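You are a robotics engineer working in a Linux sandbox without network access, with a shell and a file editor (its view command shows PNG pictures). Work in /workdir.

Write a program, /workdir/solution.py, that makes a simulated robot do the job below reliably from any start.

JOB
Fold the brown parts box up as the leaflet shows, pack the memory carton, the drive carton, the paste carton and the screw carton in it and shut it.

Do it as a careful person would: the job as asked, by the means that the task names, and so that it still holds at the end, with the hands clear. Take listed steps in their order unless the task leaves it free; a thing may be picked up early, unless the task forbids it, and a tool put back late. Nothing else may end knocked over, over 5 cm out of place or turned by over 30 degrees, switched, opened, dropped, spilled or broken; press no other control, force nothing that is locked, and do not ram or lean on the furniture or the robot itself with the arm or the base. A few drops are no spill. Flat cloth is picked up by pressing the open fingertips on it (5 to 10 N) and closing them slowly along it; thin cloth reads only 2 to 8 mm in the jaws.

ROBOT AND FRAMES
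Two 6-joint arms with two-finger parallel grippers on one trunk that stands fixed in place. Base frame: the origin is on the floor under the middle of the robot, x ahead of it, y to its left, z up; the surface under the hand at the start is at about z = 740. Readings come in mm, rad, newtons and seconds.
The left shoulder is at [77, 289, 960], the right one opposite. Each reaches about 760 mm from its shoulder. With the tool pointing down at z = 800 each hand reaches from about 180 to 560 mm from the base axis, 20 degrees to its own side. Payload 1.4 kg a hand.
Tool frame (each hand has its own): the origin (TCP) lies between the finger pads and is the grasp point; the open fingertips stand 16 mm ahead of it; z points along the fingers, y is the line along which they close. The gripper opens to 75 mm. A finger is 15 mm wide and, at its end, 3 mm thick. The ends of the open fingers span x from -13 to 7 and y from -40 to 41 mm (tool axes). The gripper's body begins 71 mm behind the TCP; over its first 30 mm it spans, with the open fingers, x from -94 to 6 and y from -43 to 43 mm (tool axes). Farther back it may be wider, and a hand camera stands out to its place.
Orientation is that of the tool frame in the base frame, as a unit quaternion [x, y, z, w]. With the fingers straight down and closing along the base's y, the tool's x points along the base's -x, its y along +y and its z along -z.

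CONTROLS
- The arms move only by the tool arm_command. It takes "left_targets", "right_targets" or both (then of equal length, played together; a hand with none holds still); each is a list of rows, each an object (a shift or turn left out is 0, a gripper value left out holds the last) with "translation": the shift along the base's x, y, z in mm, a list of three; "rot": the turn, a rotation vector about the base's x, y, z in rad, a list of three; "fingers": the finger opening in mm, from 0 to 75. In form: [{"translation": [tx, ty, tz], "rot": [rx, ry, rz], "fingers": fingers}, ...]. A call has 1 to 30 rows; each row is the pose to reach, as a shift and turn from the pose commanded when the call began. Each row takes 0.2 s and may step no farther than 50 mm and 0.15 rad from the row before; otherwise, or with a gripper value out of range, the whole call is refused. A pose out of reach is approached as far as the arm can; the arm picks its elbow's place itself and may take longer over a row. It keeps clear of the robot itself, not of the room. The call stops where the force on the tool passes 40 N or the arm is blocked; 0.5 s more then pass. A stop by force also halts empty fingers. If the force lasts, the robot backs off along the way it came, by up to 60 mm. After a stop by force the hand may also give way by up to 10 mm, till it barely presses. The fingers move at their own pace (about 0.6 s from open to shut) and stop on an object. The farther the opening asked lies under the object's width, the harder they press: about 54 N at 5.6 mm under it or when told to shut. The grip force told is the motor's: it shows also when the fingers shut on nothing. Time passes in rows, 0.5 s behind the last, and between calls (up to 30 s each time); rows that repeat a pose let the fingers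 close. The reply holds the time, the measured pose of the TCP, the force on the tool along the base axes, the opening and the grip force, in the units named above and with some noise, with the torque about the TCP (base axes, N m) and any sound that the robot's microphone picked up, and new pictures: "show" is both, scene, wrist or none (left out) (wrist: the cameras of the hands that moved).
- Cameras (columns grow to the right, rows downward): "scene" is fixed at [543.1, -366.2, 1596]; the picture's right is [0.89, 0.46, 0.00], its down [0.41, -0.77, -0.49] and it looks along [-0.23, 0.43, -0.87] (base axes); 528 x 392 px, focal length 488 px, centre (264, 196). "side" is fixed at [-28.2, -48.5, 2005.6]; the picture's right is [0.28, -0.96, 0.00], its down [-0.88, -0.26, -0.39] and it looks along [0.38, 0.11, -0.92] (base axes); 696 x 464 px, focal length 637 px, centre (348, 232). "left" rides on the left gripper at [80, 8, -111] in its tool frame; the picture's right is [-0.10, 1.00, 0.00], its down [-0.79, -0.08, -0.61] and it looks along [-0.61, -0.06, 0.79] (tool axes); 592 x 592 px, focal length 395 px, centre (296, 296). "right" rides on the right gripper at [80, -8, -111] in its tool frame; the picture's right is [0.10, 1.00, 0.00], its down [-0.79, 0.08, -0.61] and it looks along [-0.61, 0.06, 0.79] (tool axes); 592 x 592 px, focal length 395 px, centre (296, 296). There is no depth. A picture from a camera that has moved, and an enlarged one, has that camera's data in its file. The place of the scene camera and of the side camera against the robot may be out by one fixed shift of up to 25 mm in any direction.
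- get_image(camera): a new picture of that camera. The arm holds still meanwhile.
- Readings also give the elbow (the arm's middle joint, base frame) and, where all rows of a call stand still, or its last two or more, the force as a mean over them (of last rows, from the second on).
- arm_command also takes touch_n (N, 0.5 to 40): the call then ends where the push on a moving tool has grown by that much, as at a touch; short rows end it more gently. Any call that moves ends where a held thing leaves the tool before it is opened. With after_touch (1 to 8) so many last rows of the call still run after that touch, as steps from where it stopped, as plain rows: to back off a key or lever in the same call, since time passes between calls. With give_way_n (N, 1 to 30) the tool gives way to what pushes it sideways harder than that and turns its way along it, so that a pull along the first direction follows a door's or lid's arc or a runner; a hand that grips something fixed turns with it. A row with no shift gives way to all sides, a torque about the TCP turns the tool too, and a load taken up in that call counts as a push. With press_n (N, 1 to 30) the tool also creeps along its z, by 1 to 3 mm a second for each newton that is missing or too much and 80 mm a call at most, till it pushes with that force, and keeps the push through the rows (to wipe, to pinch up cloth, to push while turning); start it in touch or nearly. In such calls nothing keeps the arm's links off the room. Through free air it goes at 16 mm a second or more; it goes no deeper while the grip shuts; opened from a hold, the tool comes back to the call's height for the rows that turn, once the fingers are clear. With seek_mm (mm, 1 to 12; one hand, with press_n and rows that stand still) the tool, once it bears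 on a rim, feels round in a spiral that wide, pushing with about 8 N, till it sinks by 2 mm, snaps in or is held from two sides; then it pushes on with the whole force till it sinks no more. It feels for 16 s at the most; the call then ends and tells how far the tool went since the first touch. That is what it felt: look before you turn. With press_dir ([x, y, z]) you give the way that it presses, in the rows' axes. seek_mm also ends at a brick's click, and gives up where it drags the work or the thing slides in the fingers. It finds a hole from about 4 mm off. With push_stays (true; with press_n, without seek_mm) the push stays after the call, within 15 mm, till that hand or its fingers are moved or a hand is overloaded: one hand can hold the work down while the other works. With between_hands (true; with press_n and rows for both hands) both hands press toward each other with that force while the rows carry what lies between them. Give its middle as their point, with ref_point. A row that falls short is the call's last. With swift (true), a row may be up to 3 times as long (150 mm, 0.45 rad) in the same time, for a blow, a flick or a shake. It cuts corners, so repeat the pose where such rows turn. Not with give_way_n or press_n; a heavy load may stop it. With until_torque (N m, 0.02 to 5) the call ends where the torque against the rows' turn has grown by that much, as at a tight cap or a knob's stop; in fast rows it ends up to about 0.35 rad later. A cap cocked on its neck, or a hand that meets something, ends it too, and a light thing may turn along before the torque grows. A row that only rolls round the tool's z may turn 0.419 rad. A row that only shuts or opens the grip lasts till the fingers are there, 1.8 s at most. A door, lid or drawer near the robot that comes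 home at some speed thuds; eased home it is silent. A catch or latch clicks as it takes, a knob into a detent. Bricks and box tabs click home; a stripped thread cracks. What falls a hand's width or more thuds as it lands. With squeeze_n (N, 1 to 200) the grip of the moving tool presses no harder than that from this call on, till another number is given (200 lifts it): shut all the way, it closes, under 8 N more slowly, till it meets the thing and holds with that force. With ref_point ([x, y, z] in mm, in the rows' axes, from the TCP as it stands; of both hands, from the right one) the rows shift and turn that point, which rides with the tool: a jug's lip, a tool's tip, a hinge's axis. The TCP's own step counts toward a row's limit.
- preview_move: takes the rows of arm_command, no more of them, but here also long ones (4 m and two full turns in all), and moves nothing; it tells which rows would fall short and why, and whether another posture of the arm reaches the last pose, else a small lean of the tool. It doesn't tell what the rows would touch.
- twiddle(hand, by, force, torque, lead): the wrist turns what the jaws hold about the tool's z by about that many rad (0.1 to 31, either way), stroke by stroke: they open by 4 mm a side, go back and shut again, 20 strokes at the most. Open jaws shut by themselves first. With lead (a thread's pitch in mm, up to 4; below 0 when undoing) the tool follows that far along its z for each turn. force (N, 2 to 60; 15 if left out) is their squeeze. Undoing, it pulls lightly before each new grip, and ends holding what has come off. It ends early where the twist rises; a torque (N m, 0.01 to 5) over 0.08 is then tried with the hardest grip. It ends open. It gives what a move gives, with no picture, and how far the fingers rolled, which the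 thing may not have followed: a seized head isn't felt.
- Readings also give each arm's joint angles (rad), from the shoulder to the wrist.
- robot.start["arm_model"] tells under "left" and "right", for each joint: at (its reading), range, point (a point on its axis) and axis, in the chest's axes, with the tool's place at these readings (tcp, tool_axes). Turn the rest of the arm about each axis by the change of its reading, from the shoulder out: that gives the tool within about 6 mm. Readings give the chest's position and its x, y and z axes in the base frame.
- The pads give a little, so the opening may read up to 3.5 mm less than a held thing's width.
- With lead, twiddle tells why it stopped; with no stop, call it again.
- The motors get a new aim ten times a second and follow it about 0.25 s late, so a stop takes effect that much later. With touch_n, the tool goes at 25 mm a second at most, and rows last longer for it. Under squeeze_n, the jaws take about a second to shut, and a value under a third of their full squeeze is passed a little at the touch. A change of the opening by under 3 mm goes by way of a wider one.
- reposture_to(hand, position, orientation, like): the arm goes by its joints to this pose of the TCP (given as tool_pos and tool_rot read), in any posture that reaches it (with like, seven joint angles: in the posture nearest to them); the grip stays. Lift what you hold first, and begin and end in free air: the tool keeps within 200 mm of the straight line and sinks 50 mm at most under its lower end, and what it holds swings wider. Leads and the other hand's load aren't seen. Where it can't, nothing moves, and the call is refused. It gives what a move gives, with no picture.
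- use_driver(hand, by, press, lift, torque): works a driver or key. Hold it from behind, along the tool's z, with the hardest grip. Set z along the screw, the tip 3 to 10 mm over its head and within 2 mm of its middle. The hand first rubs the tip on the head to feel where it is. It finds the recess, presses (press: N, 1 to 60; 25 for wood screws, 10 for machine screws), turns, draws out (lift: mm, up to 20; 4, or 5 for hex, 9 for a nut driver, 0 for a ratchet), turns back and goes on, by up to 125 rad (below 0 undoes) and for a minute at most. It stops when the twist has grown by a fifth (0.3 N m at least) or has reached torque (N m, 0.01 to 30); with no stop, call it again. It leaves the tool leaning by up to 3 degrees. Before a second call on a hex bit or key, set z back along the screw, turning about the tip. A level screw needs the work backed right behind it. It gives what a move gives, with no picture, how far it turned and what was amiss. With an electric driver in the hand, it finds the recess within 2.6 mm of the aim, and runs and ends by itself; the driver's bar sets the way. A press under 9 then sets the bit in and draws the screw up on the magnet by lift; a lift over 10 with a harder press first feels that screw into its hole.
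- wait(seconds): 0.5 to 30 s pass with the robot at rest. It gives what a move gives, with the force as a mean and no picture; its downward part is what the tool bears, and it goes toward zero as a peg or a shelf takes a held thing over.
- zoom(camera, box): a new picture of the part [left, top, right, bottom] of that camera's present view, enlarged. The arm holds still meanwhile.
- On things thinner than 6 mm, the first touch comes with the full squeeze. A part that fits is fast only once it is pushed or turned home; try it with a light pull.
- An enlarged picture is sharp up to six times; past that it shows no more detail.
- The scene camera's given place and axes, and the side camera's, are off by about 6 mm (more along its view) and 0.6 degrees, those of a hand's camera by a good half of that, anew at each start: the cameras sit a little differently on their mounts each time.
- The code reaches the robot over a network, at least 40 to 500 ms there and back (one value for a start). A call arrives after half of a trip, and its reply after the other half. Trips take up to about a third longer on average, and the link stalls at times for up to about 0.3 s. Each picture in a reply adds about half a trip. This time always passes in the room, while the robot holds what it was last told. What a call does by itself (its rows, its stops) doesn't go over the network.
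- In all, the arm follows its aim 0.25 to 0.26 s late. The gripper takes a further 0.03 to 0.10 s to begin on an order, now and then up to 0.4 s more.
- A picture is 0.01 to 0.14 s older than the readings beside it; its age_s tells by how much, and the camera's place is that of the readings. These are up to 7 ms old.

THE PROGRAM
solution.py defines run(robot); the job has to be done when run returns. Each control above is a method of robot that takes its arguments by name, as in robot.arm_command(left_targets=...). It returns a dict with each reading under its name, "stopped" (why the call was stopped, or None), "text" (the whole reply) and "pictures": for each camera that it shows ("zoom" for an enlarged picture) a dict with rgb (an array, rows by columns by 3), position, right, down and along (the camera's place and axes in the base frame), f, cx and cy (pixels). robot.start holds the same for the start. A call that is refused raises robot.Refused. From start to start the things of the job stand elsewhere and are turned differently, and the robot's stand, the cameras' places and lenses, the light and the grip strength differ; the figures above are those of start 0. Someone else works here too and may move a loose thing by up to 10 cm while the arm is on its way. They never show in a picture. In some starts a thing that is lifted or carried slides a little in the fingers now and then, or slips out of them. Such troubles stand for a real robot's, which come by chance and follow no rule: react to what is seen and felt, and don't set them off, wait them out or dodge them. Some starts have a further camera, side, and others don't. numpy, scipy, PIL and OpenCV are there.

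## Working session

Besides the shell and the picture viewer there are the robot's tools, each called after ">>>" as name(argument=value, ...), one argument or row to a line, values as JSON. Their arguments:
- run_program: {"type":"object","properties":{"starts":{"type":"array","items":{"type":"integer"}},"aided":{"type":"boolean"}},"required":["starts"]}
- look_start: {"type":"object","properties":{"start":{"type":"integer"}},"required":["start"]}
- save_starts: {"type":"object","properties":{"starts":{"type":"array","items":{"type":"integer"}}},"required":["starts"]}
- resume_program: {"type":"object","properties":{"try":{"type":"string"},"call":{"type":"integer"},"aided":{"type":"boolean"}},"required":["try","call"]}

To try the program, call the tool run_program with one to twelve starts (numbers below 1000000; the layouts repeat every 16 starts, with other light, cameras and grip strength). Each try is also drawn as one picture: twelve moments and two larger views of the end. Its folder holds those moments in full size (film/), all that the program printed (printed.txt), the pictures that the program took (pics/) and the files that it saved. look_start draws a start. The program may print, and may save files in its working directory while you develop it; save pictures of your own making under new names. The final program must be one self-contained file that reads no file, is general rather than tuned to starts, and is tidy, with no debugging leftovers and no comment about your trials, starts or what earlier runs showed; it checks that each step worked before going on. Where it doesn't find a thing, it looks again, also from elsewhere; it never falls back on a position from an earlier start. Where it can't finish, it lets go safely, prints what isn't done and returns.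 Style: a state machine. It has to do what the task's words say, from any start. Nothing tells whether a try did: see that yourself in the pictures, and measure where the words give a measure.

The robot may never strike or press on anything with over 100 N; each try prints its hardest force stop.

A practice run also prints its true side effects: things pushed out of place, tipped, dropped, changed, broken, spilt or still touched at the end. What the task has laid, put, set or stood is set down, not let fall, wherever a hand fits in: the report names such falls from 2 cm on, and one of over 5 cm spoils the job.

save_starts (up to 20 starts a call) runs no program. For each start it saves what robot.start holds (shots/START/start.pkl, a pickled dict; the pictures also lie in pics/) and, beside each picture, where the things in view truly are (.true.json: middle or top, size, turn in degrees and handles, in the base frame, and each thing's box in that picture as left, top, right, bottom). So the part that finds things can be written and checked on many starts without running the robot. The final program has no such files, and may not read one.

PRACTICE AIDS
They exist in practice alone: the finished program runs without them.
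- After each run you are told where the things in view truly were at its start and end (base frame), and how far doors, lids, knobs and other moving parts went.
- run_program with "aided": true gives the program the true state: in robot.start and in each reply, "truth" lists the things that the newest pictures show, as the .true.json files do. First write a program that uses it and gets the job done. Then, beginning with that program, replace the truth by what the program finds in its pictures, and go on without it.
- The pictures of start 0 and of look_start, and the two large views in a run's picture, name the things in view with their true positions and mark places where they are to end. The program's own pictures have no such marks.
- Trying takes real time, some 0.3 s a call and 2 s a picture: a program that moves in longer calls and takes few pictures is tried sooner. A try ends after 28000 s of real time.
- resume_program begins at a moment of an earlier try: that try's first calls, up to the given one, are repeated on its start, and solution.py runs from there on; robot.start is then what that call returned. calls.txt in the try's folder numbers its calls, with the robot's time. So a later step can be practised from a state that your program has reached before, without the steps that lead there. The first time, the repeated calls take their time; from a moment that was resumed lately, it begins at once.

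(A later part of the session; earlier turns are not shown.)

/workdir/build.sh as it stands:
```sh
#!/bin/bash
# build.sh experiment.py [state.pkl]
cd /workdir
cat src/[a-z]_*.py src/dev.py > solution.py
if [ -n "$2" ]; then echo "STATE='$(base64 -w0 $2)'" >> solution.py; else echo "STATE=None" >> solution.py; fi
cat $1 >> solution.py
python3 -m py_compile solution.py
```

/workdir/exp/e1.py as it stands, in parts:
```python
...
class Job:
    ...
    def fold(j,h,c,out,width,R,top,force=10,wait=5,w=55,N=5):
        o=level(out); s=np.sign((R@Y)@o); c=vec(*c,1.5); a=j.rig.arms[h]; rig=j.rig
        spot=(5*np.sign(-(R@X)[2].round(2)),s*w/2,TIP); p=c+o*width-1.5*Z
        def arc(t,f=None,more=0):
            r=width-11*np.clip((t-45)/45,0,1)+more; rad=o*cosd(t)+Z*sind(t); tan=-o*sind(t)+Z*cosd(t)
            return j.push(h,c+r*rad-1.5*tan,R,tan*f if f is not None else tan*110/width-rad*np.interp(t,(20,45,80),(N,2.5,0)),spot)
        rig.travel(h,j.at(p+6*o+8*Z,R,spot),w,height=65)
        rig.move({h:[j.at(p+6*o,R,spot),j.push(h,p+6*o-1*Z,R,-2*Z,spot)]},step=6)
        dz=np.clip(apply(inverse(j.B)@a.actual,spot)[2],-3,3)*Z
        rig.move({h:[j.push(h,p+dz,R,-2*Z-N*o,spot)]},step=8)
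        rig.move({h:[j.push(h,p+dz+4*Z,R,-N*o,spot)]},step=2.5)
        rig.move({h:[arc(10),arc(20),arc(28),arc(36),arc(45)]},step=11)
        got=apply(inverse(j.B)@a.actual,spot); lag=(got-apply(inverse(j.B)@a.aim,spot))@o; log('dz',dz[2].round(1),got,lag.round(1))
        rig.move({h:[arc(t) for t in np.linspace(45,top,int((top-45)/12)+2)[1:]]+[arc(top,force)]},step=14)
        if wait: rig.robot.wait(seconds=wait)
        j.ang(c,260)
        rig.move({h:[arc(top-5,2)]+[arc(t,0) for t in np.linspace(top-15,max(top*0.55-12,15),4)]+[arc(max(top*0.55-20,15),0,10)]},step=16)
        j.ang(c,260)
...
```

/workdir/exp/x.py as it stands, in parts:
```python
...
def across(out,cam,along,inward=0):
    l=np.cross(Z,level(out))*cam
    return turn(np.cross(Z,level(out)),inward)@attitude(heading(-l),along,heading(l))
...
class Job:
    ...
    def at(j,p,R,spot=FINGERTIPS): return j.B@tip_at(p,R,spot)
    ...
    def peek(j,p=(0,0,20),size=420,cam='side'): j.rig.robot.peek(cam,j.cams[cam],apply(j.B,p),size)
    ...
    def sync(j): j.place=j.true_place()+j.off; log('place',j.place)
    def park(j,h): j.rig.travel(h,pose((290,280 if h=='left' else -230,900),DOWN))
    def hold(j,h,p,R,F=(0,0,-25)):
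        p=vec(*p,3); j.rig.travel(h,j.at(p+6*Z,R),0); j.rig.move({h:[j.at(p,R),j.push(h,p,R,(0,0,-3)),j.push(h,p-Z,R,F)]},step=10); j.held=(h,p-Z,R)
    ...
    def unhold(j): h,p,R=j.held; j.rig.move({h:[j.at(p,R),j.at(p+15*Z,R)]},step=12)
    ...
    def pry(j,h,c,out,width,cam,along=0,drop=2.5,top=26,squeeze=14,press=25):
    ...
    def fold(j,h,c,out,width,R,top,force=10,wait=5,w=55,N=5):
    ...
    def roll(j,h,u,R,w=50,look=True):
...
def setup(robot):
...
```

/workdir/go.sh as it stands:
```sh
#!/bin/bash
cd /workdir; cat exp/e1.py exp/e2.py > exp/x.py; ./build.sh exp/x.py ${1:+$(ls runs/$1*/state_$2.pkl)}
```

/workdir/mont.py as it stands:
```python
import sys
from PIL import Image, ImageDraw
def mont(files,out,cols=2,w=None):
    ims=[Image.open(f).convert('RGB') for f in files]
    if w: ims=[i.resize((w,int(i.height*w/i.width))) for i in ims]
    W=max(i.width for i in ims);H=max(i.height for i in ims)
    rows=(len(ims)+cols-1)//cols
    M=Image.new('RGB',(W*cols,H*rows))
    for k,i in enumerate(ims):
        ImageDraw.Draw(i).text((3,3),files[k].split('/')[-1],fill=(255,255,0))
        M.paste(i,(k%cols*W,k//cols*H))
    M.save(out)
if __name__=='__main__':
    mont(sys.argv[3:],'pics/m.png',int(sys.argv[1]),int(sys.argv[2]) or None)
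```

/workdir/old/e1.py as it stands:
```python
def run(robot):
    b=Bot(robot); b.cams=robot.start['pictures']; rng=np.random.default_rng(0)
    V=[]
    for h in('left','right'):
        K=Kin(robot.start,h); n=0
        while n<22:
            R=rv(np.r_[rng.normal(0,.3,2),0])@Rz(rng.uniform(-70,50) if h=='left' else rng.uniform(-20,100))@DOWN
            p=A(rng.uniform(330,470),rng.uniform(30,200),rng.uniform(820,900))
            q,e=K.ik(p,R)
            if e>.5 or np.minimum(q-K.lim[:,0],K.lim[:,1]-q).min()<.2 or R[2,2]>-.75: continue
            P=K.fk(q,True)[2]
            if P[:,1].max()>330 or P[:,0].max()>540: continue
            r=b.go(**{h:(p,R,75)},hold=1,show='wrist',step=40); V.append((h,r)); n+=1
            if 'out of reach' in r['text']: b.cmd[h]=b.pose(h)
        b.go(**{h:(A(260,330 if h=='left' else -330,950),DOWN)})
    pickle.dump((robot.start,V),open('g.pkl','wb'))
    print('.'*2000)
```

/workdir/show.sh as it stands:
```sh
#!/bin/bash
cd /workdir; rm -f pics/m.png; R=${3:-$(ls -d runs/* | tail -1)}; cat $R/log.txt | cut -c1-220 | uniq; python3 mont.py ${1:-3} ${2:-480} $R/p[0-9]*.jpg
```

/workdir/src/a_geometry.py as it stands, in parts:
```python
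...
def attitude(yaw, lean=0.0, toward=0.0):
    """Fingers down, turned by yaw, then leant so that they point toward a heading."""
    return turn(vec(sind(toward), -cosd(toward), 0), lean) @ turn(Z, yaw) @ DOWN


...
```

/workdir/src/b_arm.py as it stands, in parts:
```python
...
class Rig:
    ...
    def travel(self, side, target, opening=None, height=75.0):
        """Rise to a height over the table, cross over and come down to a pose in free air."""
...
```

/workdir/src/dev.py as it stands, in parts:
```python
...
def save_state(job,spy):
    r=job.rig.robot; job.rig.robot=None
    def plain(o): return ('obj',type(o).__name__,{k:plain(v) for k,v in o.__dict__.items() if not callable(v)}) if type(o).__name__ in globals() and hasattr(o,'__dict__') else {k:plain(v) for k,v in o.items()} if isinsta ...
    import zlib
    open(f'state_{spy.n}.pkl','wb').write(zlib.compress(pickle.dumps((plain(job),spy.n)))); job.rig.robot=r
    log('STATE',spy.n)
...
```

```bash
cd /workdir && ./show.sh 4 400
```

```text
 #149 T LS=87 LF=-11 LB=37 (442,148,741,0,0)
 #152 T LS=80 RS=81 LF=-11 LB=140 (442,148,741,0,0)
 #156 T LS=80 RS=87 LF=-11 RB=36 (442,148,741,0,0)
 #159 T LS=80 RS=75 LF=-11 LB=79 RB=137 (442,148,741,0,0)
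place [439.9 148.2  -0.5]
STATE 164
 #169 T LS=84 RS=75 LF=34 LB=79 RB=78 (442,148,741,0,0)
 #172 T LS=80 RS=75 LF=133 LB=79 RB=78 (442,148,741,0,0)
 #176 T LS=80 RS=84 RF=35 LB=79 RB=78 (442,148,741,0,0)
 #179 T LS=80 RS=77 LF=75 RF=133 LB=79 RB=78 (442,148,741,0,0)
place [439.9 148.2  -0.5]
STATE 182
dz 0.3 [ -14.8 -133.7   71.1] 1.0
 #190 T LS=80 RS=77 LF=75 RF=76 LB=79 RB=78 (442,148,741,0,0)
 #192 T LS=80 RS=77 LF=75 RF=76 LB=79 RB=78 (442,148,741,0,0)
 #194 T LS=80 RS=77 LF=75 RF=76 LB=79 RB=78 (442,148,741,0,0)
place [439.9 148.2  -0.5]
STATE 195
```

```bash
cd /workdir
cat > exp/e2.py <<'EOF'
def run(robot):
    j,spy=setup(robot); rig=j.rig; spy.quiet=True
    j.pry('right',(0,-120.5),-90,52.2,-1)
    j.fold('right',(0,-71.5),-90,101,across(-90,-1,-28,6),70,1,3,N=5)
    j.park('right'); spy.quiet=False; j.peek((0,-60,20),250,'scene'); j.sync(); save_state(j,spy)
    j.roll('right',0,across(-90,-1,-28,0))
    j.park('right'); j.peek((0,-60,20),250,'scene'); j.sync(); save_state(j,spy)
EOF
./go.sh 046 182
```

```text
(no output)
```

>>> resume_program(
  try="046_start3",
  call=182,
  aided=true,
)

```text
start 3: the program crashed; ended at 352 s after 3 calls; force stops 0; side effects: parcel is still touched; parcel front is still touched; parcel inner is still touched; picture: runs/047_start3/film.png
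truly, at the start (base frame, mm): brown parts box middle [459.0, 149.0, 741.0], turned -1.0 degrees; memory carton middle [562.0, -151.0, 749.0], turned 95.0 degrees; brown parts box inside top [459.0, 151.0, 743.0], turned -1.0 degrees; drive carton middle [674.0, -203.0, 749.0], turned 27.0 degrees; paste carton middle [597.0, -272.0, 750.0], turned 3.0 degrees; screw carton middle [416.0, -141.0, 750.0], turned 48.0 degrees; yellow tray middle [455.0, -330.0, 752.0], turned -90.0 degrees; brown parts box left side middle [347.0, 151.0, 741.0], turned to -0.0 degrees (shut 90.0, open 0.0); brown parts box left front ear middle [346.0, 53.0, 741.0], turned to -0.0 degrees (shut 90.0, open 0.0); thumb screw middle [433.0, -440.0, 789.0], turned -90.0 degrees; brown parts box left back ear middle [349.0, 247.0, 741.0], turned to 0.0 degrees (shut 90.0, open 0.0); brown parts box front wall middle [457.0, 53.0, 741.0], turned to -0.0 degrees (shut 90.0, open 0.0); thumb screw middle [517.0, -440.0, 789.0], turned -90.0 degrees; brown parts box inner wall middle [457.0, -2.0, 741.0], turned to 0.0 degrees (shut 90.0, open 0.0); brown parts box wall top middle [457.0, 25.0, 741.0], turned to -0.0 degrees (shut 90.0, open 0.0); cracked fan middle [565.0, -335.0, 747.0], turned -82.0 degrees
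truly, at the end (base frame, mm): brown parts box middle [442.0, 148.0, 741.0], turned 0.0 degrees; memory carton middle [562.0, -151.0, 749.0], turned 95.0 degrees; brown parts box inside top [442.0, 150.0, 743.0], turned 0.0 degrees; drive carton middle [674.0, -203.0, 749.0], turned 27.0 degrees; paste carton middle [597.0, -272.0, 750.0], turned 3.0 degrees; screw carton middle [416.0, -141.0, 750.0], turned 48.0 degrees; brown parts box inner wall middle [442.0, -4.0, 742.0], turned to -0.0 degrees (shut 90.0, open 0.0); brown parts box wall top middle [442.0, 24.0, 741.0], turned to 0.7 degrees (shut 90.0, open 0.0); brown parts box back wall middle [443.0, 244.0, 741.0], turned to 0.2 degrees (shut 90.0, open 0.0); brown parts box front wall middle [442.0, 52.0, 741.0], turned to -0.1 degrees (shut 90.0, open 0.0); brown parts box right back ear middle [509.0, 222.0, 771.0], turned to 77.5 degrees (shut 90.0, open 0.0); brown parts box left back ear middle [379.0, 222.0, 770.0], turned to 79.2 degrees (shut 90.0, open 0.0); brown parts box left front ear middle [379.0, 73.0, 771.0], turned to 75.2 degrees (shut 90.0, open 0.0); brown parts box right front ear middle [506.0, 72.0, 772.0], turned to 75.6 degrees (shut 90.0, open 0.0); brown parts box right side middle [534.0, 147.0, 765.0], turned to 76.9 degrees (shut 90.0, open 0.0); brown parts box left side middle [352.0, 148.0, 766.0], turned to 79.8 degrees (shut 90.0, open 0.0)
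truly, parts that move: brown parts box left side turns from 90 (shut) to 0 (open) degrees: -0 at the start, -0 to 87.3 on the way, 79.8 at the end; brown parts box left front ear turns from 90 (shut) to 0 (open) degrees: -0 at the start, -10.7 to 133 on the way, 75.2 at the end; brown parts box left back ear turns from 90 (shut) to 0 (open) degrees: 0 at the start, -10.7 to 140.1 on the way, 79.2 at the end; brown parts box front wall turns from 90 (shut) to 0 (open) degrees: -0 at the start, -0.2 to 0.1 on the way, -0.1 at the end; brown parts box inner wall turns from 90 (shut) to 0 (open) degrees: 0 at the start, 0 to 0 on the way, -0 at the end; brown parts box wall top turns from 90 (shut) to 0 (open) degrees: -0 at the start, -0 to 0.8 on the way, 0.7 at the end; brown parts box left lid wing turns from 90 (shut) to 0 (open) degrees: 0 at the start, 0 to 0 on the way, 0 at the end; brown parts box back wall turns from 90 (shut) to 0 (open) degrees: -0 at the start, -0 to 0.2 on the way, 0.2 at the end
Traceback (most recent call last):
  File "solution.py", line 838, in run
    j.pry('right',(0,-120.5),-90,52.2,-1)
    ~~~~~^^^^^^^^^^^^^^^^^^^^^^^^^^^^^^^^
  File "solution.py", line 753, in pry
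    rig.move({h:[a.pushing(about(P,turn(ax,t))@T,-press*Z,inner) for t in np.linspace(0,top,9)[1:]]},step=30); log('up',*tips(),a.width,a.force)
    ~~~~~~~~^^^^^^^^^^^^^^^^^^^^^^^^^^^^^^^^^^^^^^^^^^^^^^^^^^^^^^^^^^^^^^^^^^^^^^^^^^^^^^^^^^^^^^^^^^^^^^^^^
  File "solution.py", line 274, in move
    rows = self.rows(ways, step, swing)
  File "solution.py", line 267, in rows
    raise Trouble(f"the {side} hand can't reach {np.round(target[:3, 3])}")
<run_path>.Trouble: the right hand can't reach [445.   4. 738.]
```

```bash
cd /workdir && ./show.sh 4 400
```

```text
down (-1.3,-120.3,-2.9) (-1.1,-181.1,-4.4) [-1.5 -0.7 19.3]
shut (-1.5,-120.9,-2.9) (-1.5,-175.3,-4.6) 54.4Traceback (most recent call last):
  File "/workdir/mont.py", line 14, in <module>
    mont(sys.argv[3:],'pics/m.png',int(sys.argv[1]),int(sys.argv[2]) or None)
    ~~~~^^^^^^^^^^^^^^^^^^^^^^^^^^^^^^^^^^^^^^^^^^^^^^^^^^^^^^^^^^^^^^^^^^^^^
  File "/workdir/mont.py", line 4, in mont
    ims=[Image.open(f).convert('RGB') for f in files]
         ~~~~~~~~~~^^^
    fp = builtins.open(filename, "rb")
FileNotFoundError: [Errno 2] No such file or directory: 'runs/047_start3/p[0-9]*.jpg'
```

View /workdir/pics/m.png

```text
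The path /workdir/pics/m.png does not exist. Please provide a valid path.
```

```bash
cd /workdir && sed -i "s/j.push(h,p+6\*o-1\*Z,R,-2\*Z,spot)/j.push(h,p+6*o-4*Z,R,-4*Z,spot)/; s/spot)\[2\],-3,3)\*Z/spot)[2],-6,4)*Z/; s/j.push(h,p+dz,R,-2\*Z-N\*o,spot)/j.push(h,p+dz,R,-5*Z-N*o,spot)/; s/p+dz+4\*Z,R,-N\*o/p+dz+5*Z,R,-N*o/" exp/e1.py; sed -i "/j.pry/d" exp/e2.py; ./go.sh 046 182
```

```text
(no output)
```

>>> resume_program(
  try="046_start3",
  call=182,
  aided=true,
)

```text
start 3: the program ran to its end; ended at 381 s after 26 calls; force stops 0; side effects: parcel is still touched; picture: runs/048_start3/film.png
truly, at the start (base frame, mm): brown parts box middle [459.0, 149.0, 741.0], turned -1.0 degrees; memory carton middle [562.0, -151.0, 749.0], turned 95.0 degrees; brown parts box inside top [459.0, 151.0, 743.0], turned -1.0 degrees; drive carton middle [674.0, -203.0, 749.0], turned 27.0 degrees; paste carton middle [597.0, -272.0, 750.0], turned 3.0 degrees; screw carton middle [416.0, -141.0, 750.0], turned 48.0 degrees; yellow tray middle [455.0, -330.0, 752.0], turned -90.0 degrees; brown parts box left side middle [347.0, 151.0, 741.0], turned to -0.0 degrees (shut 90.0, open 0.0); brown parts box left front ear middle [346.0, 53.0, 741.0], turned to -0.0 degrees (shut 90.0, open 0.0); thumb screw middle [433.0, -440.0, 789.0], turned -90.0 degrees; brown parts box left back ear middle [349.0, 247.0, 741.0], turned to 0.0 degrees (shut 90.0, open 0.0); brown parts box front wall middle [457.0, 53.0, 741.0], turned to -0.0 degrees (shut 90.0, open 0.0); thumb screw middle [517.0, -440.0, 789.0], turned -90.0 degrees; brown parts box inner wall middle [457.0, -2.0, 741.0], turned to 0.0 degrees (shut 90.0, open 0.0); brown parts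 box wall top middle [457.0, 25.0, 741.0], turned to -0.0 degrees (shut 90.0, open 0.0); cracked fan middle [565.0, -335.0, 747.0], turned -82.0 degrees
truly, at the end (base frame, mm): brown parts box middle [442.0, 147.0, 741.0], turned 0.0 degrees; memory carton middle [562.0, -151.0, 749.0], turned 95.0 degrees; brown parts box inside top [443.0, 149.0, 743.0], turned 0.0 degrees; drive carton middle [674.0, -203.0, 749.0], turned 27.0 degrees; paste carton middle [597.0, -272.0, 750.0], turned 3.0 degrees; screw carton middle [416.0, -141.0, 750.0], turned 48.0 degrees; brown parts box back wall middle [443.0, 244.0, 741.0], turned to 0.3 degrees (shut 90.0, open 0.0); brown parts box right back ear middle [509.0, 221.0, 771.0], turned to 77.5 degrees (shut 90.0, open 0.0); brown parts box left back ear middle [379.0, 221.0, 770.0], turned to 79.2 degrees (shut 90.0, open 0.0); brown parts box right side middle [535.0, 147.0, 765.0], turned to 76.9 degrees (shut 90.0, open 0.0); brown parts box left side middle [352.0, 148.0, 766.0], turned to 79.8 degrees (shut 90.0, open 0.0); brown parts box lid middle [444.0, 335.0, 742.0], turned to -0.2 degrees (shut 90.0, open 0.0); brown parts box right front ear middle [507.0, 72.0, 772.0], turned to 75.5 degrees (shut 90.0, open 0.0); brown parts box left front ear middle [379.0, 72.0, 771.0], turned to 75.2 degrees (shut 90.0, open 0.0); brown parts box front wall middle [442.0, 51.0, 742.0], turned to 0.1 degrees (shut 90.0, open 0.0); brown parts box right lid wing middle [544.0, 337.0, 742.0], turned to 0.0 degrees (shut 90.0, open 0.0)
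truly, parts that move: brown parts box left side turns from 90 (shut) to 0 (open) degrees: -0 at the start, -0 to 79.8 on the way, 79.8 at the end; brown parts box left front ear turns from 90 (shut) to 0 (open) degrees: -0 at the start, -0 to 75.3 on the way, 75.2 at the end; brown parts box left back ear turns from 90 (shut) to 0 (open) degrees: 0 at the start, 0 to 79.2 on the way, 79.2 at the end; brown parts box front wall turns from 90 (shut) to 0 (open) degrees: -0 at the start, -0 to 0.1 on the way, 0.1 at the end; brown parts box inner wall turns from 90 (shut) to 0 (open) degrees: 0 at the start, -0.1 to 0 on the way, -0.1 at the end; brown parts box wall top turns from 90 (shut) to 0 (open) degrees: -0 at the start, -0.1 to 0.1 on the way, -0.1 at the end; brown parts box back wall turns from 90 (shut) to 0 (open) degrees: 0.2 at the start, 0.2 to 0.3 on the way, 0.3 at the end; brown parts box right back ear turns from 90 (shut) to 0 (open) degrees: 77.6 at the start, 77.5 to 77.6 on the way, 77.5 at the end
```

```bash
cd /workdir && ./show.sh 4 400
```

```text
dz -1.3 [   0.4 -132.8   73. ] 0.0
 #190 T LS=80 RS=77 LF=75 RF=76 LB=79 RB=78 (442,148,741,0,0)
 #192 T LS=80 RS=77 LF=75 RF=76 LB=79 RB=78 (442,148,741,0,0)
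 #194 T LS=80 RS=77 LF=75 RF=76 LB=79 RB=78 (442,148,741,0,0)
place [439.9 148.2  -0.5]
STATE 195
 #196 365s r tip(0.8,-205.0,26.7) lag(-2,1,3) F(0,-0,2) g49.8
 #197 369s r tip(2.1,-48.4,80.2) lag(0,2,2) F(-4,-6,0) g49.8
 #198 T LS=80 RS=77 LF=75 RF=76 LB=79 RB=78 (442,148,741,0,0)
 #199 370s r tip(-5.3,-48.6,48.1) lag(-1,0,2) F(1,2,1) g49.8
 #200 T LS=80 RS=77 LF=75 RF=76 LB=79 RB=78 (442,148,741,0,0)
 #201 372s r tip(-15.9,-69.1,15.5) lag(-1,-1,-2) F(0,0,-2) g49.8
 #202 T LS=80 RS=77 LF=75 RF=76 LB=79 RB=78 (442,148,741,0,0)
 #203 374s r tip(-2.0,-49.9,23.0) lag(-2,-0,-2) F(4,5,-1) g0.0
 #204 T LS=80 RS=77 LF=75 RF=76 LB=79 RB=78 (442,148,741,0,0)
 #205 377s r tip(-2.3,-68.3,67.5) lag(-2,-0,-2) F(1,1,-2) g30.1
 #206 380s r tip(-146.0,-379.3,143.6) lag(1,0,-0) F(2,1,0) g30.1
 #207 T LS=80 RS=77 LF=75 RF=76 LB=79 RB=78 (442,147,741,0,0)
place [439.9 147.2  -0.5]
STATE 208
```

View /workdir/pics/m.png

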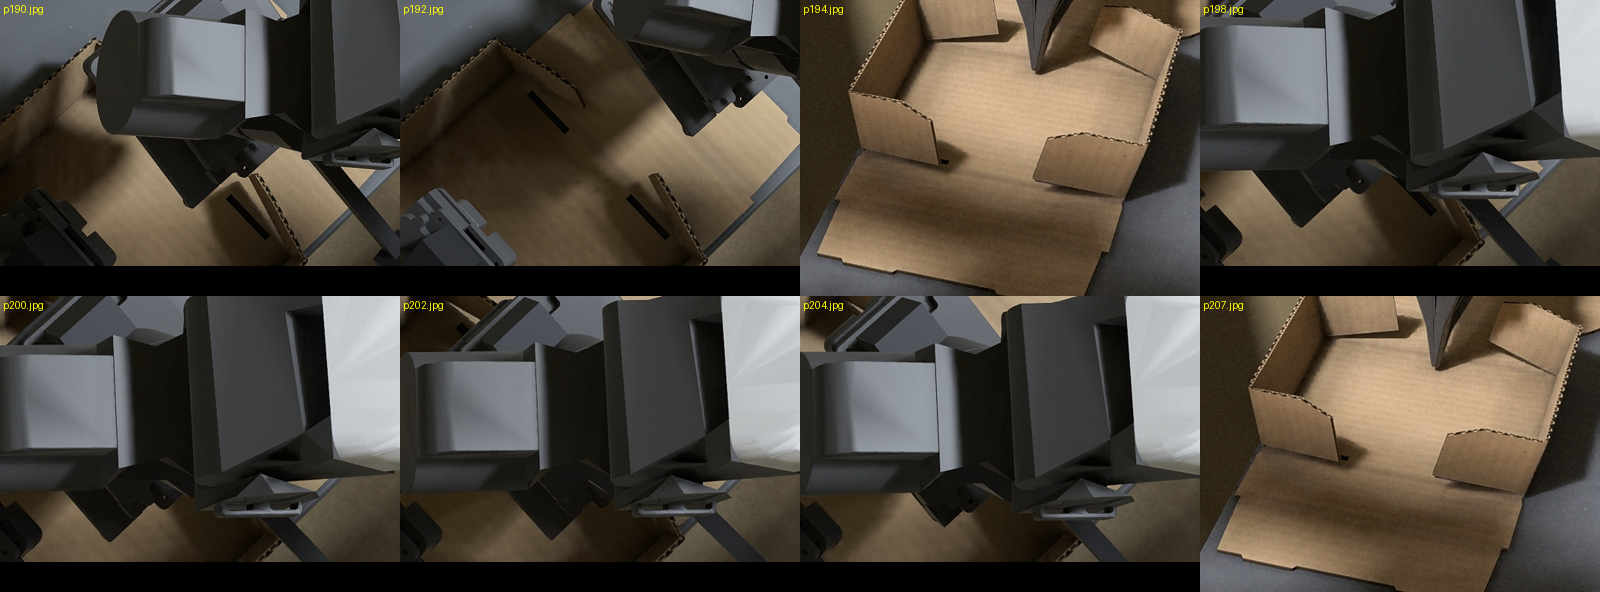

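```bash
cd /workdir && cat > exp/e2.py <<'EOF'
def run(robot):
    j,spy=setup(robot); rig=j.rig; spy.quiet=True
    j.unhold(); j.park('left'); rig.travel('left',j.at((-10,-146,70),attitude(0,15,-60)))
    j.pry('left',(-12,-120.5),-90,52.2,-1,top=22)
    j.park('left'); j.sync(); j.hold('left',(0,45),attitude(-90,35,-90),(0,-2,-22)); save_state(j,spy)
    j.fold('right',(0,-71.5),-90,101,across(-90,-1,-28,6),70,1,3,N=5)
    j.park('right'); spy.quiet=False; j.peek((0,-60,20),250,'scene'); j.sync(); save_state(j,spy)
    j.roll('right',0,across(-90,-1,-28,0))
    j.park('right'); j.peek((0,-60,20),250,'scene'); j.sync(); save_state(j,spy)
EOF
./go.sh 046 182
```

```text
(no output)
```

>>> resume_program(
  try="046_start3",
  call=182,
  aided=true,
)

```text
start 3: the program ran to its end; ended at 416 s after 42 calls; force stops 0; side effects: parcel is still touched; picture: runs/049_start3/film.png
truly, at the start (base frame, mm): brown parts box middle [459.0, 149.0, 741.0], turned -1.0 degrees; memory carton middle [562.0, -151.0, 749.0], turned 95.0 degrees; brown parts box inside top [459.0, 151.0, 743.0], turned -1.0 degrees; drive carton middle [674.0, -203.0, 749.0], turned 27.0 degrees; paste carton middle [597.0, -272.0, 750.0], turned 3.0 degrees; screw carton middle [416.0, -141.0, 750.0], turned 48.0 degrees; yellow tray middle [455.0, -330.0, 752.0], turned -90.0 degrees; brown parts box left side middle [347.0, 151.0, 741.0], turned to -0.0 degrees (shut 90.0, open 0.0); brown parts box left front ear middle [346.0, 53.0, 741.0], turned to -0.0 degrees (shut 90.0, open 0.0); thumb screw middle [433.0, -440.0, 789.0], turned -90.0 degrees; brown parts box left back ear middle [349.0, 247.0, 741.0], turned to 0.0 degrees (shut 90.0, open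 0.0); brown parts box front wall middle [457.0, 53.0, 741.0], turned to -0.0 degrees (shut 90.0, open 0.0); thumb screw middle [517.0, -440.0, 789.0], turned -90.0 degrees; brown parts box inner wall middle [457.0, -2.0, 741.0], turned to 0.0 degrees (shut 90.0, open 0.0); brown parts box wall top middle [457.0, 25.0, 741.0], turned to -0.0 degrees (shut 90.0, open 0.0); cracked fan middle [565.0, -335.0, 747.0], turned -82.0 degrees
truly, at the end (base frame, mm): brown parts box middle [442.0, 148.0, 741.0], turned 0.0 degrees; memory carton middle [562.0, -151.0, 749.0], turned 95.0 degrees; brown parts box inside top [442.0, 149.0, 743.0], turned 0.0 degrees; drive carton middle [674.0, -203.0, 749.0], turned 27.0 degrees; paste carton middle [597.0, -272.0, 750.0], turned 3.0 degrees; screw carton middle [416.0, -141.0, 750.0], turned 48.0 degrees; brown parts box back wall middle [443.0, 244.0, 741.0], turned to 0.2 degrees (shut 90.0, open 0.0); brown parts box left back ear middle [378.0, 222.0, 770.0], turned to 79.2 degrees (shut 90.0, open 0.0); brown parts box right back ear middle [508.0, 221.0, 771.0], turned to 77.5 degrees (shut 90.0, open 0.0); brown parts box left side middle [351.0, 148.0, 766.0], turned to 79.8 degrees (shut 90.0, open 0.0); brown parts box right side middle [534.0, 147.0, 766.0], turned to 77.6 degrees (shut 90.0, open 0.0); brown parts box lid middle [443.0, 335.0, 742.0], turned to -0.1 degrees (shut 90.0, open 0.0); brown parts box left front ear middle [379.0, 73.0, 771.0], turned to 75.2 degrees (shut 90.0, open 0.0); brown parts box right front ear middle [506.0, 72.0, 772.0], turned to 75.5 degrees (shut 90.0, open 0.0); brown parts box front wall middle [442.0, 52.0, 745.0], turned to 7.4 degrees (shut 90.0, open 0.0); brown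 parts box left lid wing middle [343.0, 339.0, 742.0], turned to -0.0 degrees (shut 90.0, open 0.0)
truly, parts that move: brown parts box left side turns from 90 (shut) to 0 (open) degrees: -0 at the start, -0 to 79.8 on the way, 79.8 at the end; brown parts box left front ear turns from 90 (shut) to 0 (open) degrees: -0 at the start, -0 to 75.3 on the way, 75.2 at the end; brown parts box left back ear turns from 90 (shut) to 0 (open) degrees: 0 at the start, 0 to 79.2 on the way, 79.2 at the end; brown parts box front wall turns from 90 (shut) to 0 (open) degrees: -0 at the start, -0.2 to 7.4 on the way, 7.4 at the end; brown parts box inner wall turns from 90 (shut) to 0 (open) degrees: 0 at the start, -0.8 to 13.3 on the way, -0.2 at the end; brown parts box wall top turns from 90 (shut) to 0 (open) degrees: -0 at the start, -0.6 to 13.2 on the way, -0.6 at the end; brown parts box back wall turns from 90 (shut) to 0 (open) degrees: 0.2 at the start, 0 to 0.2 on the way, 0.2 at the end; brown parts box right back ear turns from 90 (shut) to 0 (open) degrees: 77.6 at the start, 77.5 to 77.6 on the way, 77.5 at the end
```

```bash
cd /workdir && ./show.sh 4 400
```

```text
down (-12.7,-117.6,1.0) (-12.9,-178.1,-1.0) [ 2.1 -1.5 23.2]
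shut (-12.9,-118.0,0.9) (-13.2,-176.0,-1.1) 58.1
up (-12.6,-114.0,0.3) (-12.8,-167.6,18.5) 56.6 [-0.3  0.  23.9]
held 56.6
 #191 T LS=80 RS=77 LF=75 RF=82 LB=79 RB=78 WT=13 IW=13 (442,148,741,0,0)
 #194 T LS=80 RS=78 LF=75 RF=76 LB=79 RB=78 (442,148,742,0,0)
place [439.9 148.2  -0.5]
STATE 198
dz -1.6 [  -0.7 -137.6   72.7] 4.7
 #206 T LS=80 RS=78 LF=75 RF=76 LB=79 RB=78 FW=7 (442,148,741,0,0)
 #208 T LS=80 RS=78 LF=75 RF=76 LB=79 RB=78 FW=7 (442,148,741,0,0)
 #210 T LS=80 RS=78 LF=75 RF=76 LB=79 RB=78 FW=7 (442,148,741,0,0)
place [439.9 148.2  -0.5]
STATE 211
 #212 401s r tip(0.6,-205.3,24.9) lag(-2,0,1) F(-0,-0,3) g50.2
 #213 404s r tip(1.0,-51.0,80.3) lag(-1,-0,2) F(-6,-9,-0) g50.2
 #214 T LS=80 RS=78 LF=75 RF=76 LB=79 RB=78 FW=7 (442,148,741,0,0)
 #215 406s r tip(-4.3,-50.2,47.8) lag(0,-2,2) F(-6,-6,0) g50.2
 #216 T LS=80 RS=78 LF=75 RF=76 LB=79 RB=78 FW=7 (442,148,741,0,0)
 #217 407s r tip(-17.3,-70.2,15.9) lag(-2,-2,-1) F(-2,-4,-0) g50.2
 #218 T LS=80 RS=78 LF=75 RF=76 LB=79 RB=78 FW=7 (442,148,741,0,0)
 #219 410s r tip(-1.9,-50.8,23.4) lag(-2,-1,-2) F(4,4,-2) g0.0
 #220 T LS=80 RS=78 LF=75 RF=76 LB=79 RB=78 FW=7 (442,148,741,0,0)
 #221 413s r tip(-0.8,-67.5,67.9) lag(-1,0,-2) F(3,4,-2) g30.1
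 #222 416s r tip(-145.0,-378.2,144.3) lag(2,1,0) F(3,2,-1) g30.1
 #223 T LS=80 RS=78 LF=75 RF=76 LB=79 RB=78 FW=7 (442,148,741,0,0)
place [439.9 148.2  -0.5]
STATE 224
```

```bash
cd /workdir && cat > exp/e2.py <<'EOF'
def run(robot):
    j,spy=setup(robot); rig=j.rig; spy.quiet=True
    j.fold('right',(0,-71.5),-90,101,across(-90,-1,-28,6),70,1,3,N=4)
    j.park('right'); spy.quiet=False; j.peek((0,-60,20),250,'scene'); j.sync(); save_state(j,spy)
    j.roll('right',0,across(-90,-1,-28,0))
    j.park('right'); j.peek((0,-60,20),250,'scene'); j.sync(); save_state(j,spy)
EOF
./go.sh 049 211
```

```text
(no output)
```

>>> resume_program(
  try="049_start3",
  call=211,
  aided=true,
)

```text
start 3: the program ran to its end; ended at 437 s after 26 calls; force stops 0; side effects: parcel is still touched; picture: runs/050_start3/film.png
truly, at the start (base frame, mm): brown parts box middle [459.0, 149.0, 741.0], turned -1.0 degrees; memory carton middle [562.0, -151.0, 749.0], turned 95.0 degrees; brown parts box inside top [459.0, 151.0, 743.0], turned -1.0 degrees; drive carton middle [674.0, -203.0, 749.0], turned 27.0 degrees; paste carton middle [597.0, -272.0, 750.0], turned 3.0 degrees; screw carton middle [416.0, -141.0, 750.0], turned 48.0 degrees; yellow tray middle [455.0, -330.0, 752.0], turned -90.0 degrees; brown parts box left side middle [347.0, 151.0, 741.0], turned to -0.0 degrees (shut 90.0, open 0.0); brown parts box left front ear middle [346.0, 53.0, 741.0], turned to -0.0 degrees (shut 90.0, open 0.0); thumb screw middle [433.0, -440.0, 789.0], turned -90.0 degrees; brown parts box left back ear middle [349.0, 247.0, 741.0], turned to 0.0 degrees (shut 90.0, open 0.0); brown parts box front wall middle [457.0, 53.0, 741.0], turned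 to -0.0 degrees (shut 90.0, open 0.0); thumb screw middle [517.0, -440.0, 789.0], turned -90.0 degrees; brown parts box inner wall middle [457.0, -2.0, 741.0], turned to 0.0 degrees (shut 90.0, open 0.0); brown parts box wall top middle [457.0, 25.0, 741.0], turned to -0.0 degrees (shut 90.0, open 0.0); cracked fan middle [565.0, -335.0, 747.0], turned -82.0 degrees
truly, at the end (base frame, mm): brown parts box middle [443.0, 148.0, 741.0], turned 0.0 degrees; memory carton middle [562.0, -151.0, 749.0], turned 95.0 degrees; brown parts box inside top [443.0, 149.0, 743.0], turned 0.0 degrees; drive carton middle [674.0, -203.0, 749.0], turned 27.0 degrees; paste carton middle [597.0, -272.0, 750.0], turned 3.0 degrees; screw carton middle [416.0, -141.0, 750.0], turned 48.0 degrees; brown parts box back wall middle [443.0, 244.0, 741.0], turned to 0.2 degrees (shut 90.0, open 0.0); brown parts box left back ear middle [379.0, 222.0, 770.0], turned to 79.2 degrees (shut 90.0, open 0.0); brown parts box right back ear middle [507.0, 222.0, 770.0], turned to 77.5 degrees (shut 90.0, open 0.0); brown parts box left side middle [352.0, 148.0, 766.0], turned to 81.2 degrees (shut 90.0, open 0.0); brown parts box right side middle [533.0, 147.0, 766.0], turned to 80.6 degrees (shut 90.0, open 0.0); brown parts box lid middle [444.0, 335.0, 742.0], turned to -0.2 degrees (shut 90.0, open 0.0); brown parts box left front ear middle [380.0, 74.0, 770.0], turned to 78.0 degrees (shut 90.0, open 0.0); brown parts box front wall middle [442.0, 59.0, 759.0], turned to 44.4 degrees (shut 90.0, open 0.0); brown parts box right front ear middle [504.0, 73.0, 770.0], turned to 77.4 degrees (shut 90.0, open 0.0); brown parts box wall top middle [442.0, 40.0, 779.0], turned to 19.7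 degrees (shut 90.0, open 0.0)
truly, parts that move: brown parts box left side turns from 90 (shut) to 0 (open) degrees: -0 at the start, -0 to 81.2 on the way, 81.2 at the end; brown parts box left front ear turns from 90 (shut) to 0 (open) degrees: -0 at the start, -0 to 121.9 on the way, 78 at the end; brown parts box left back ear turns from 90 (shut) to 0 (open) degrees: 0 at the start, 0 to 79.2 on the way, 79.2 at the end; brown parts box front wall turns from 90 (shut) to 0 (open) degrees: -0 at the start, -0.2 to 96.1 on the way, 44.4 at the end; brown parts box inner wall turns from 90 (shut) to 0 (open) degrees: 0 at the start, -0.8 to 40.4 on the way, 20.1 at the end; brown parts box wall top turns from 90 (shut) to 0 (open) degrees: -0 at the start, -0.8 to 46.8 on the way, 19.7 at the end; brown parts box back wall turns from 90 (shut) to 0 (open) degrees: 0.2 at the start, 0 to 0.2 on the way, 0.2 at the end; brown parts box right back ear turns from 90 (shut) to 0 (open) degrees: 77.6 at the start, 77.5 to 77.6 on the way, 77.5 at the end
```

```bash
cd /workdir && ./show.sh 4 400
```

```text
dz -0.9 [  -1.8 -139.    70.9] 6.2
 #219 T LS=77 RS=75 LF=81 RF=80 LB=79 RB=78 FW=60 WT=8 IW=7 (442,148,741,0,0)
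 #221 T LS=77 RS=75 LF=75 RF=76 LB=79 RB=78 FW=31 (442,148,741,0,0)
 #223 T LS=77 RS=75 LF=75 RF=76 LB=79 RB=78 FW=31 (442,148,741,0,0)
place [439.9 148.2  -0.5]
STATE 224
 #225 422s r tip(2.2,-205.5,26.5) lag(-0,0,2) F(-0,-0,2) g50.2
 #226 426s r tip(1.6,-61.2,79.7) lag(-0,-10,1) F(-4,-9,3) g50.1
 #227 T LS=76 RS=74 LF=115 RF=109 LB=79 RB=78 FW=96 WT=33 IW=13 (442,148,741,0,0)
 #228 427s r tip(0.0,-52.9,61.9) lag(4,-4,16) F(-6,-9,19) g49.8
 #229 T LS=76 RS=76 LF=118 RF=119 LB=79 RB=78 FW=96 WT=41 IW=32 (442,148,741,0,0)
 #230 428s r tip(-0.9,-58.6,47.2) lag(13,9,31) F(-5,-5,36) g49.8
 #231 T LS=77 RS=77 LF=119 RF=120 LB=79 RB=78 FW=96 WT=38 IW=40 (442,148,741,0,0)
 #232 431s r tip(3.1,-47.9,47.7) lag(3,1,22) F(-9,-4,31) g0.0
 #233 T LS=80 RS=79 LF=122 RF=124 LB=79 RB=78 FW=95 WT=47 IW=34 (442,148,741,0,0)
 #234 434s r tip(2.3,-69.6,69.6) lag(2,-2,-0) F(0,-2,-2) g30.1
 #235 437s r tip(-145.8,-378.7,141.8) lag(1,1,-2) F(3,1,0) g30.1
 #236 T LS=81 RS=81 LF=78 RF=77 LB=79 RB=78 FW=44 WT=20 (443,148,741,0,0)
place [440.9 148.2  -0.5]
STATE 237
```

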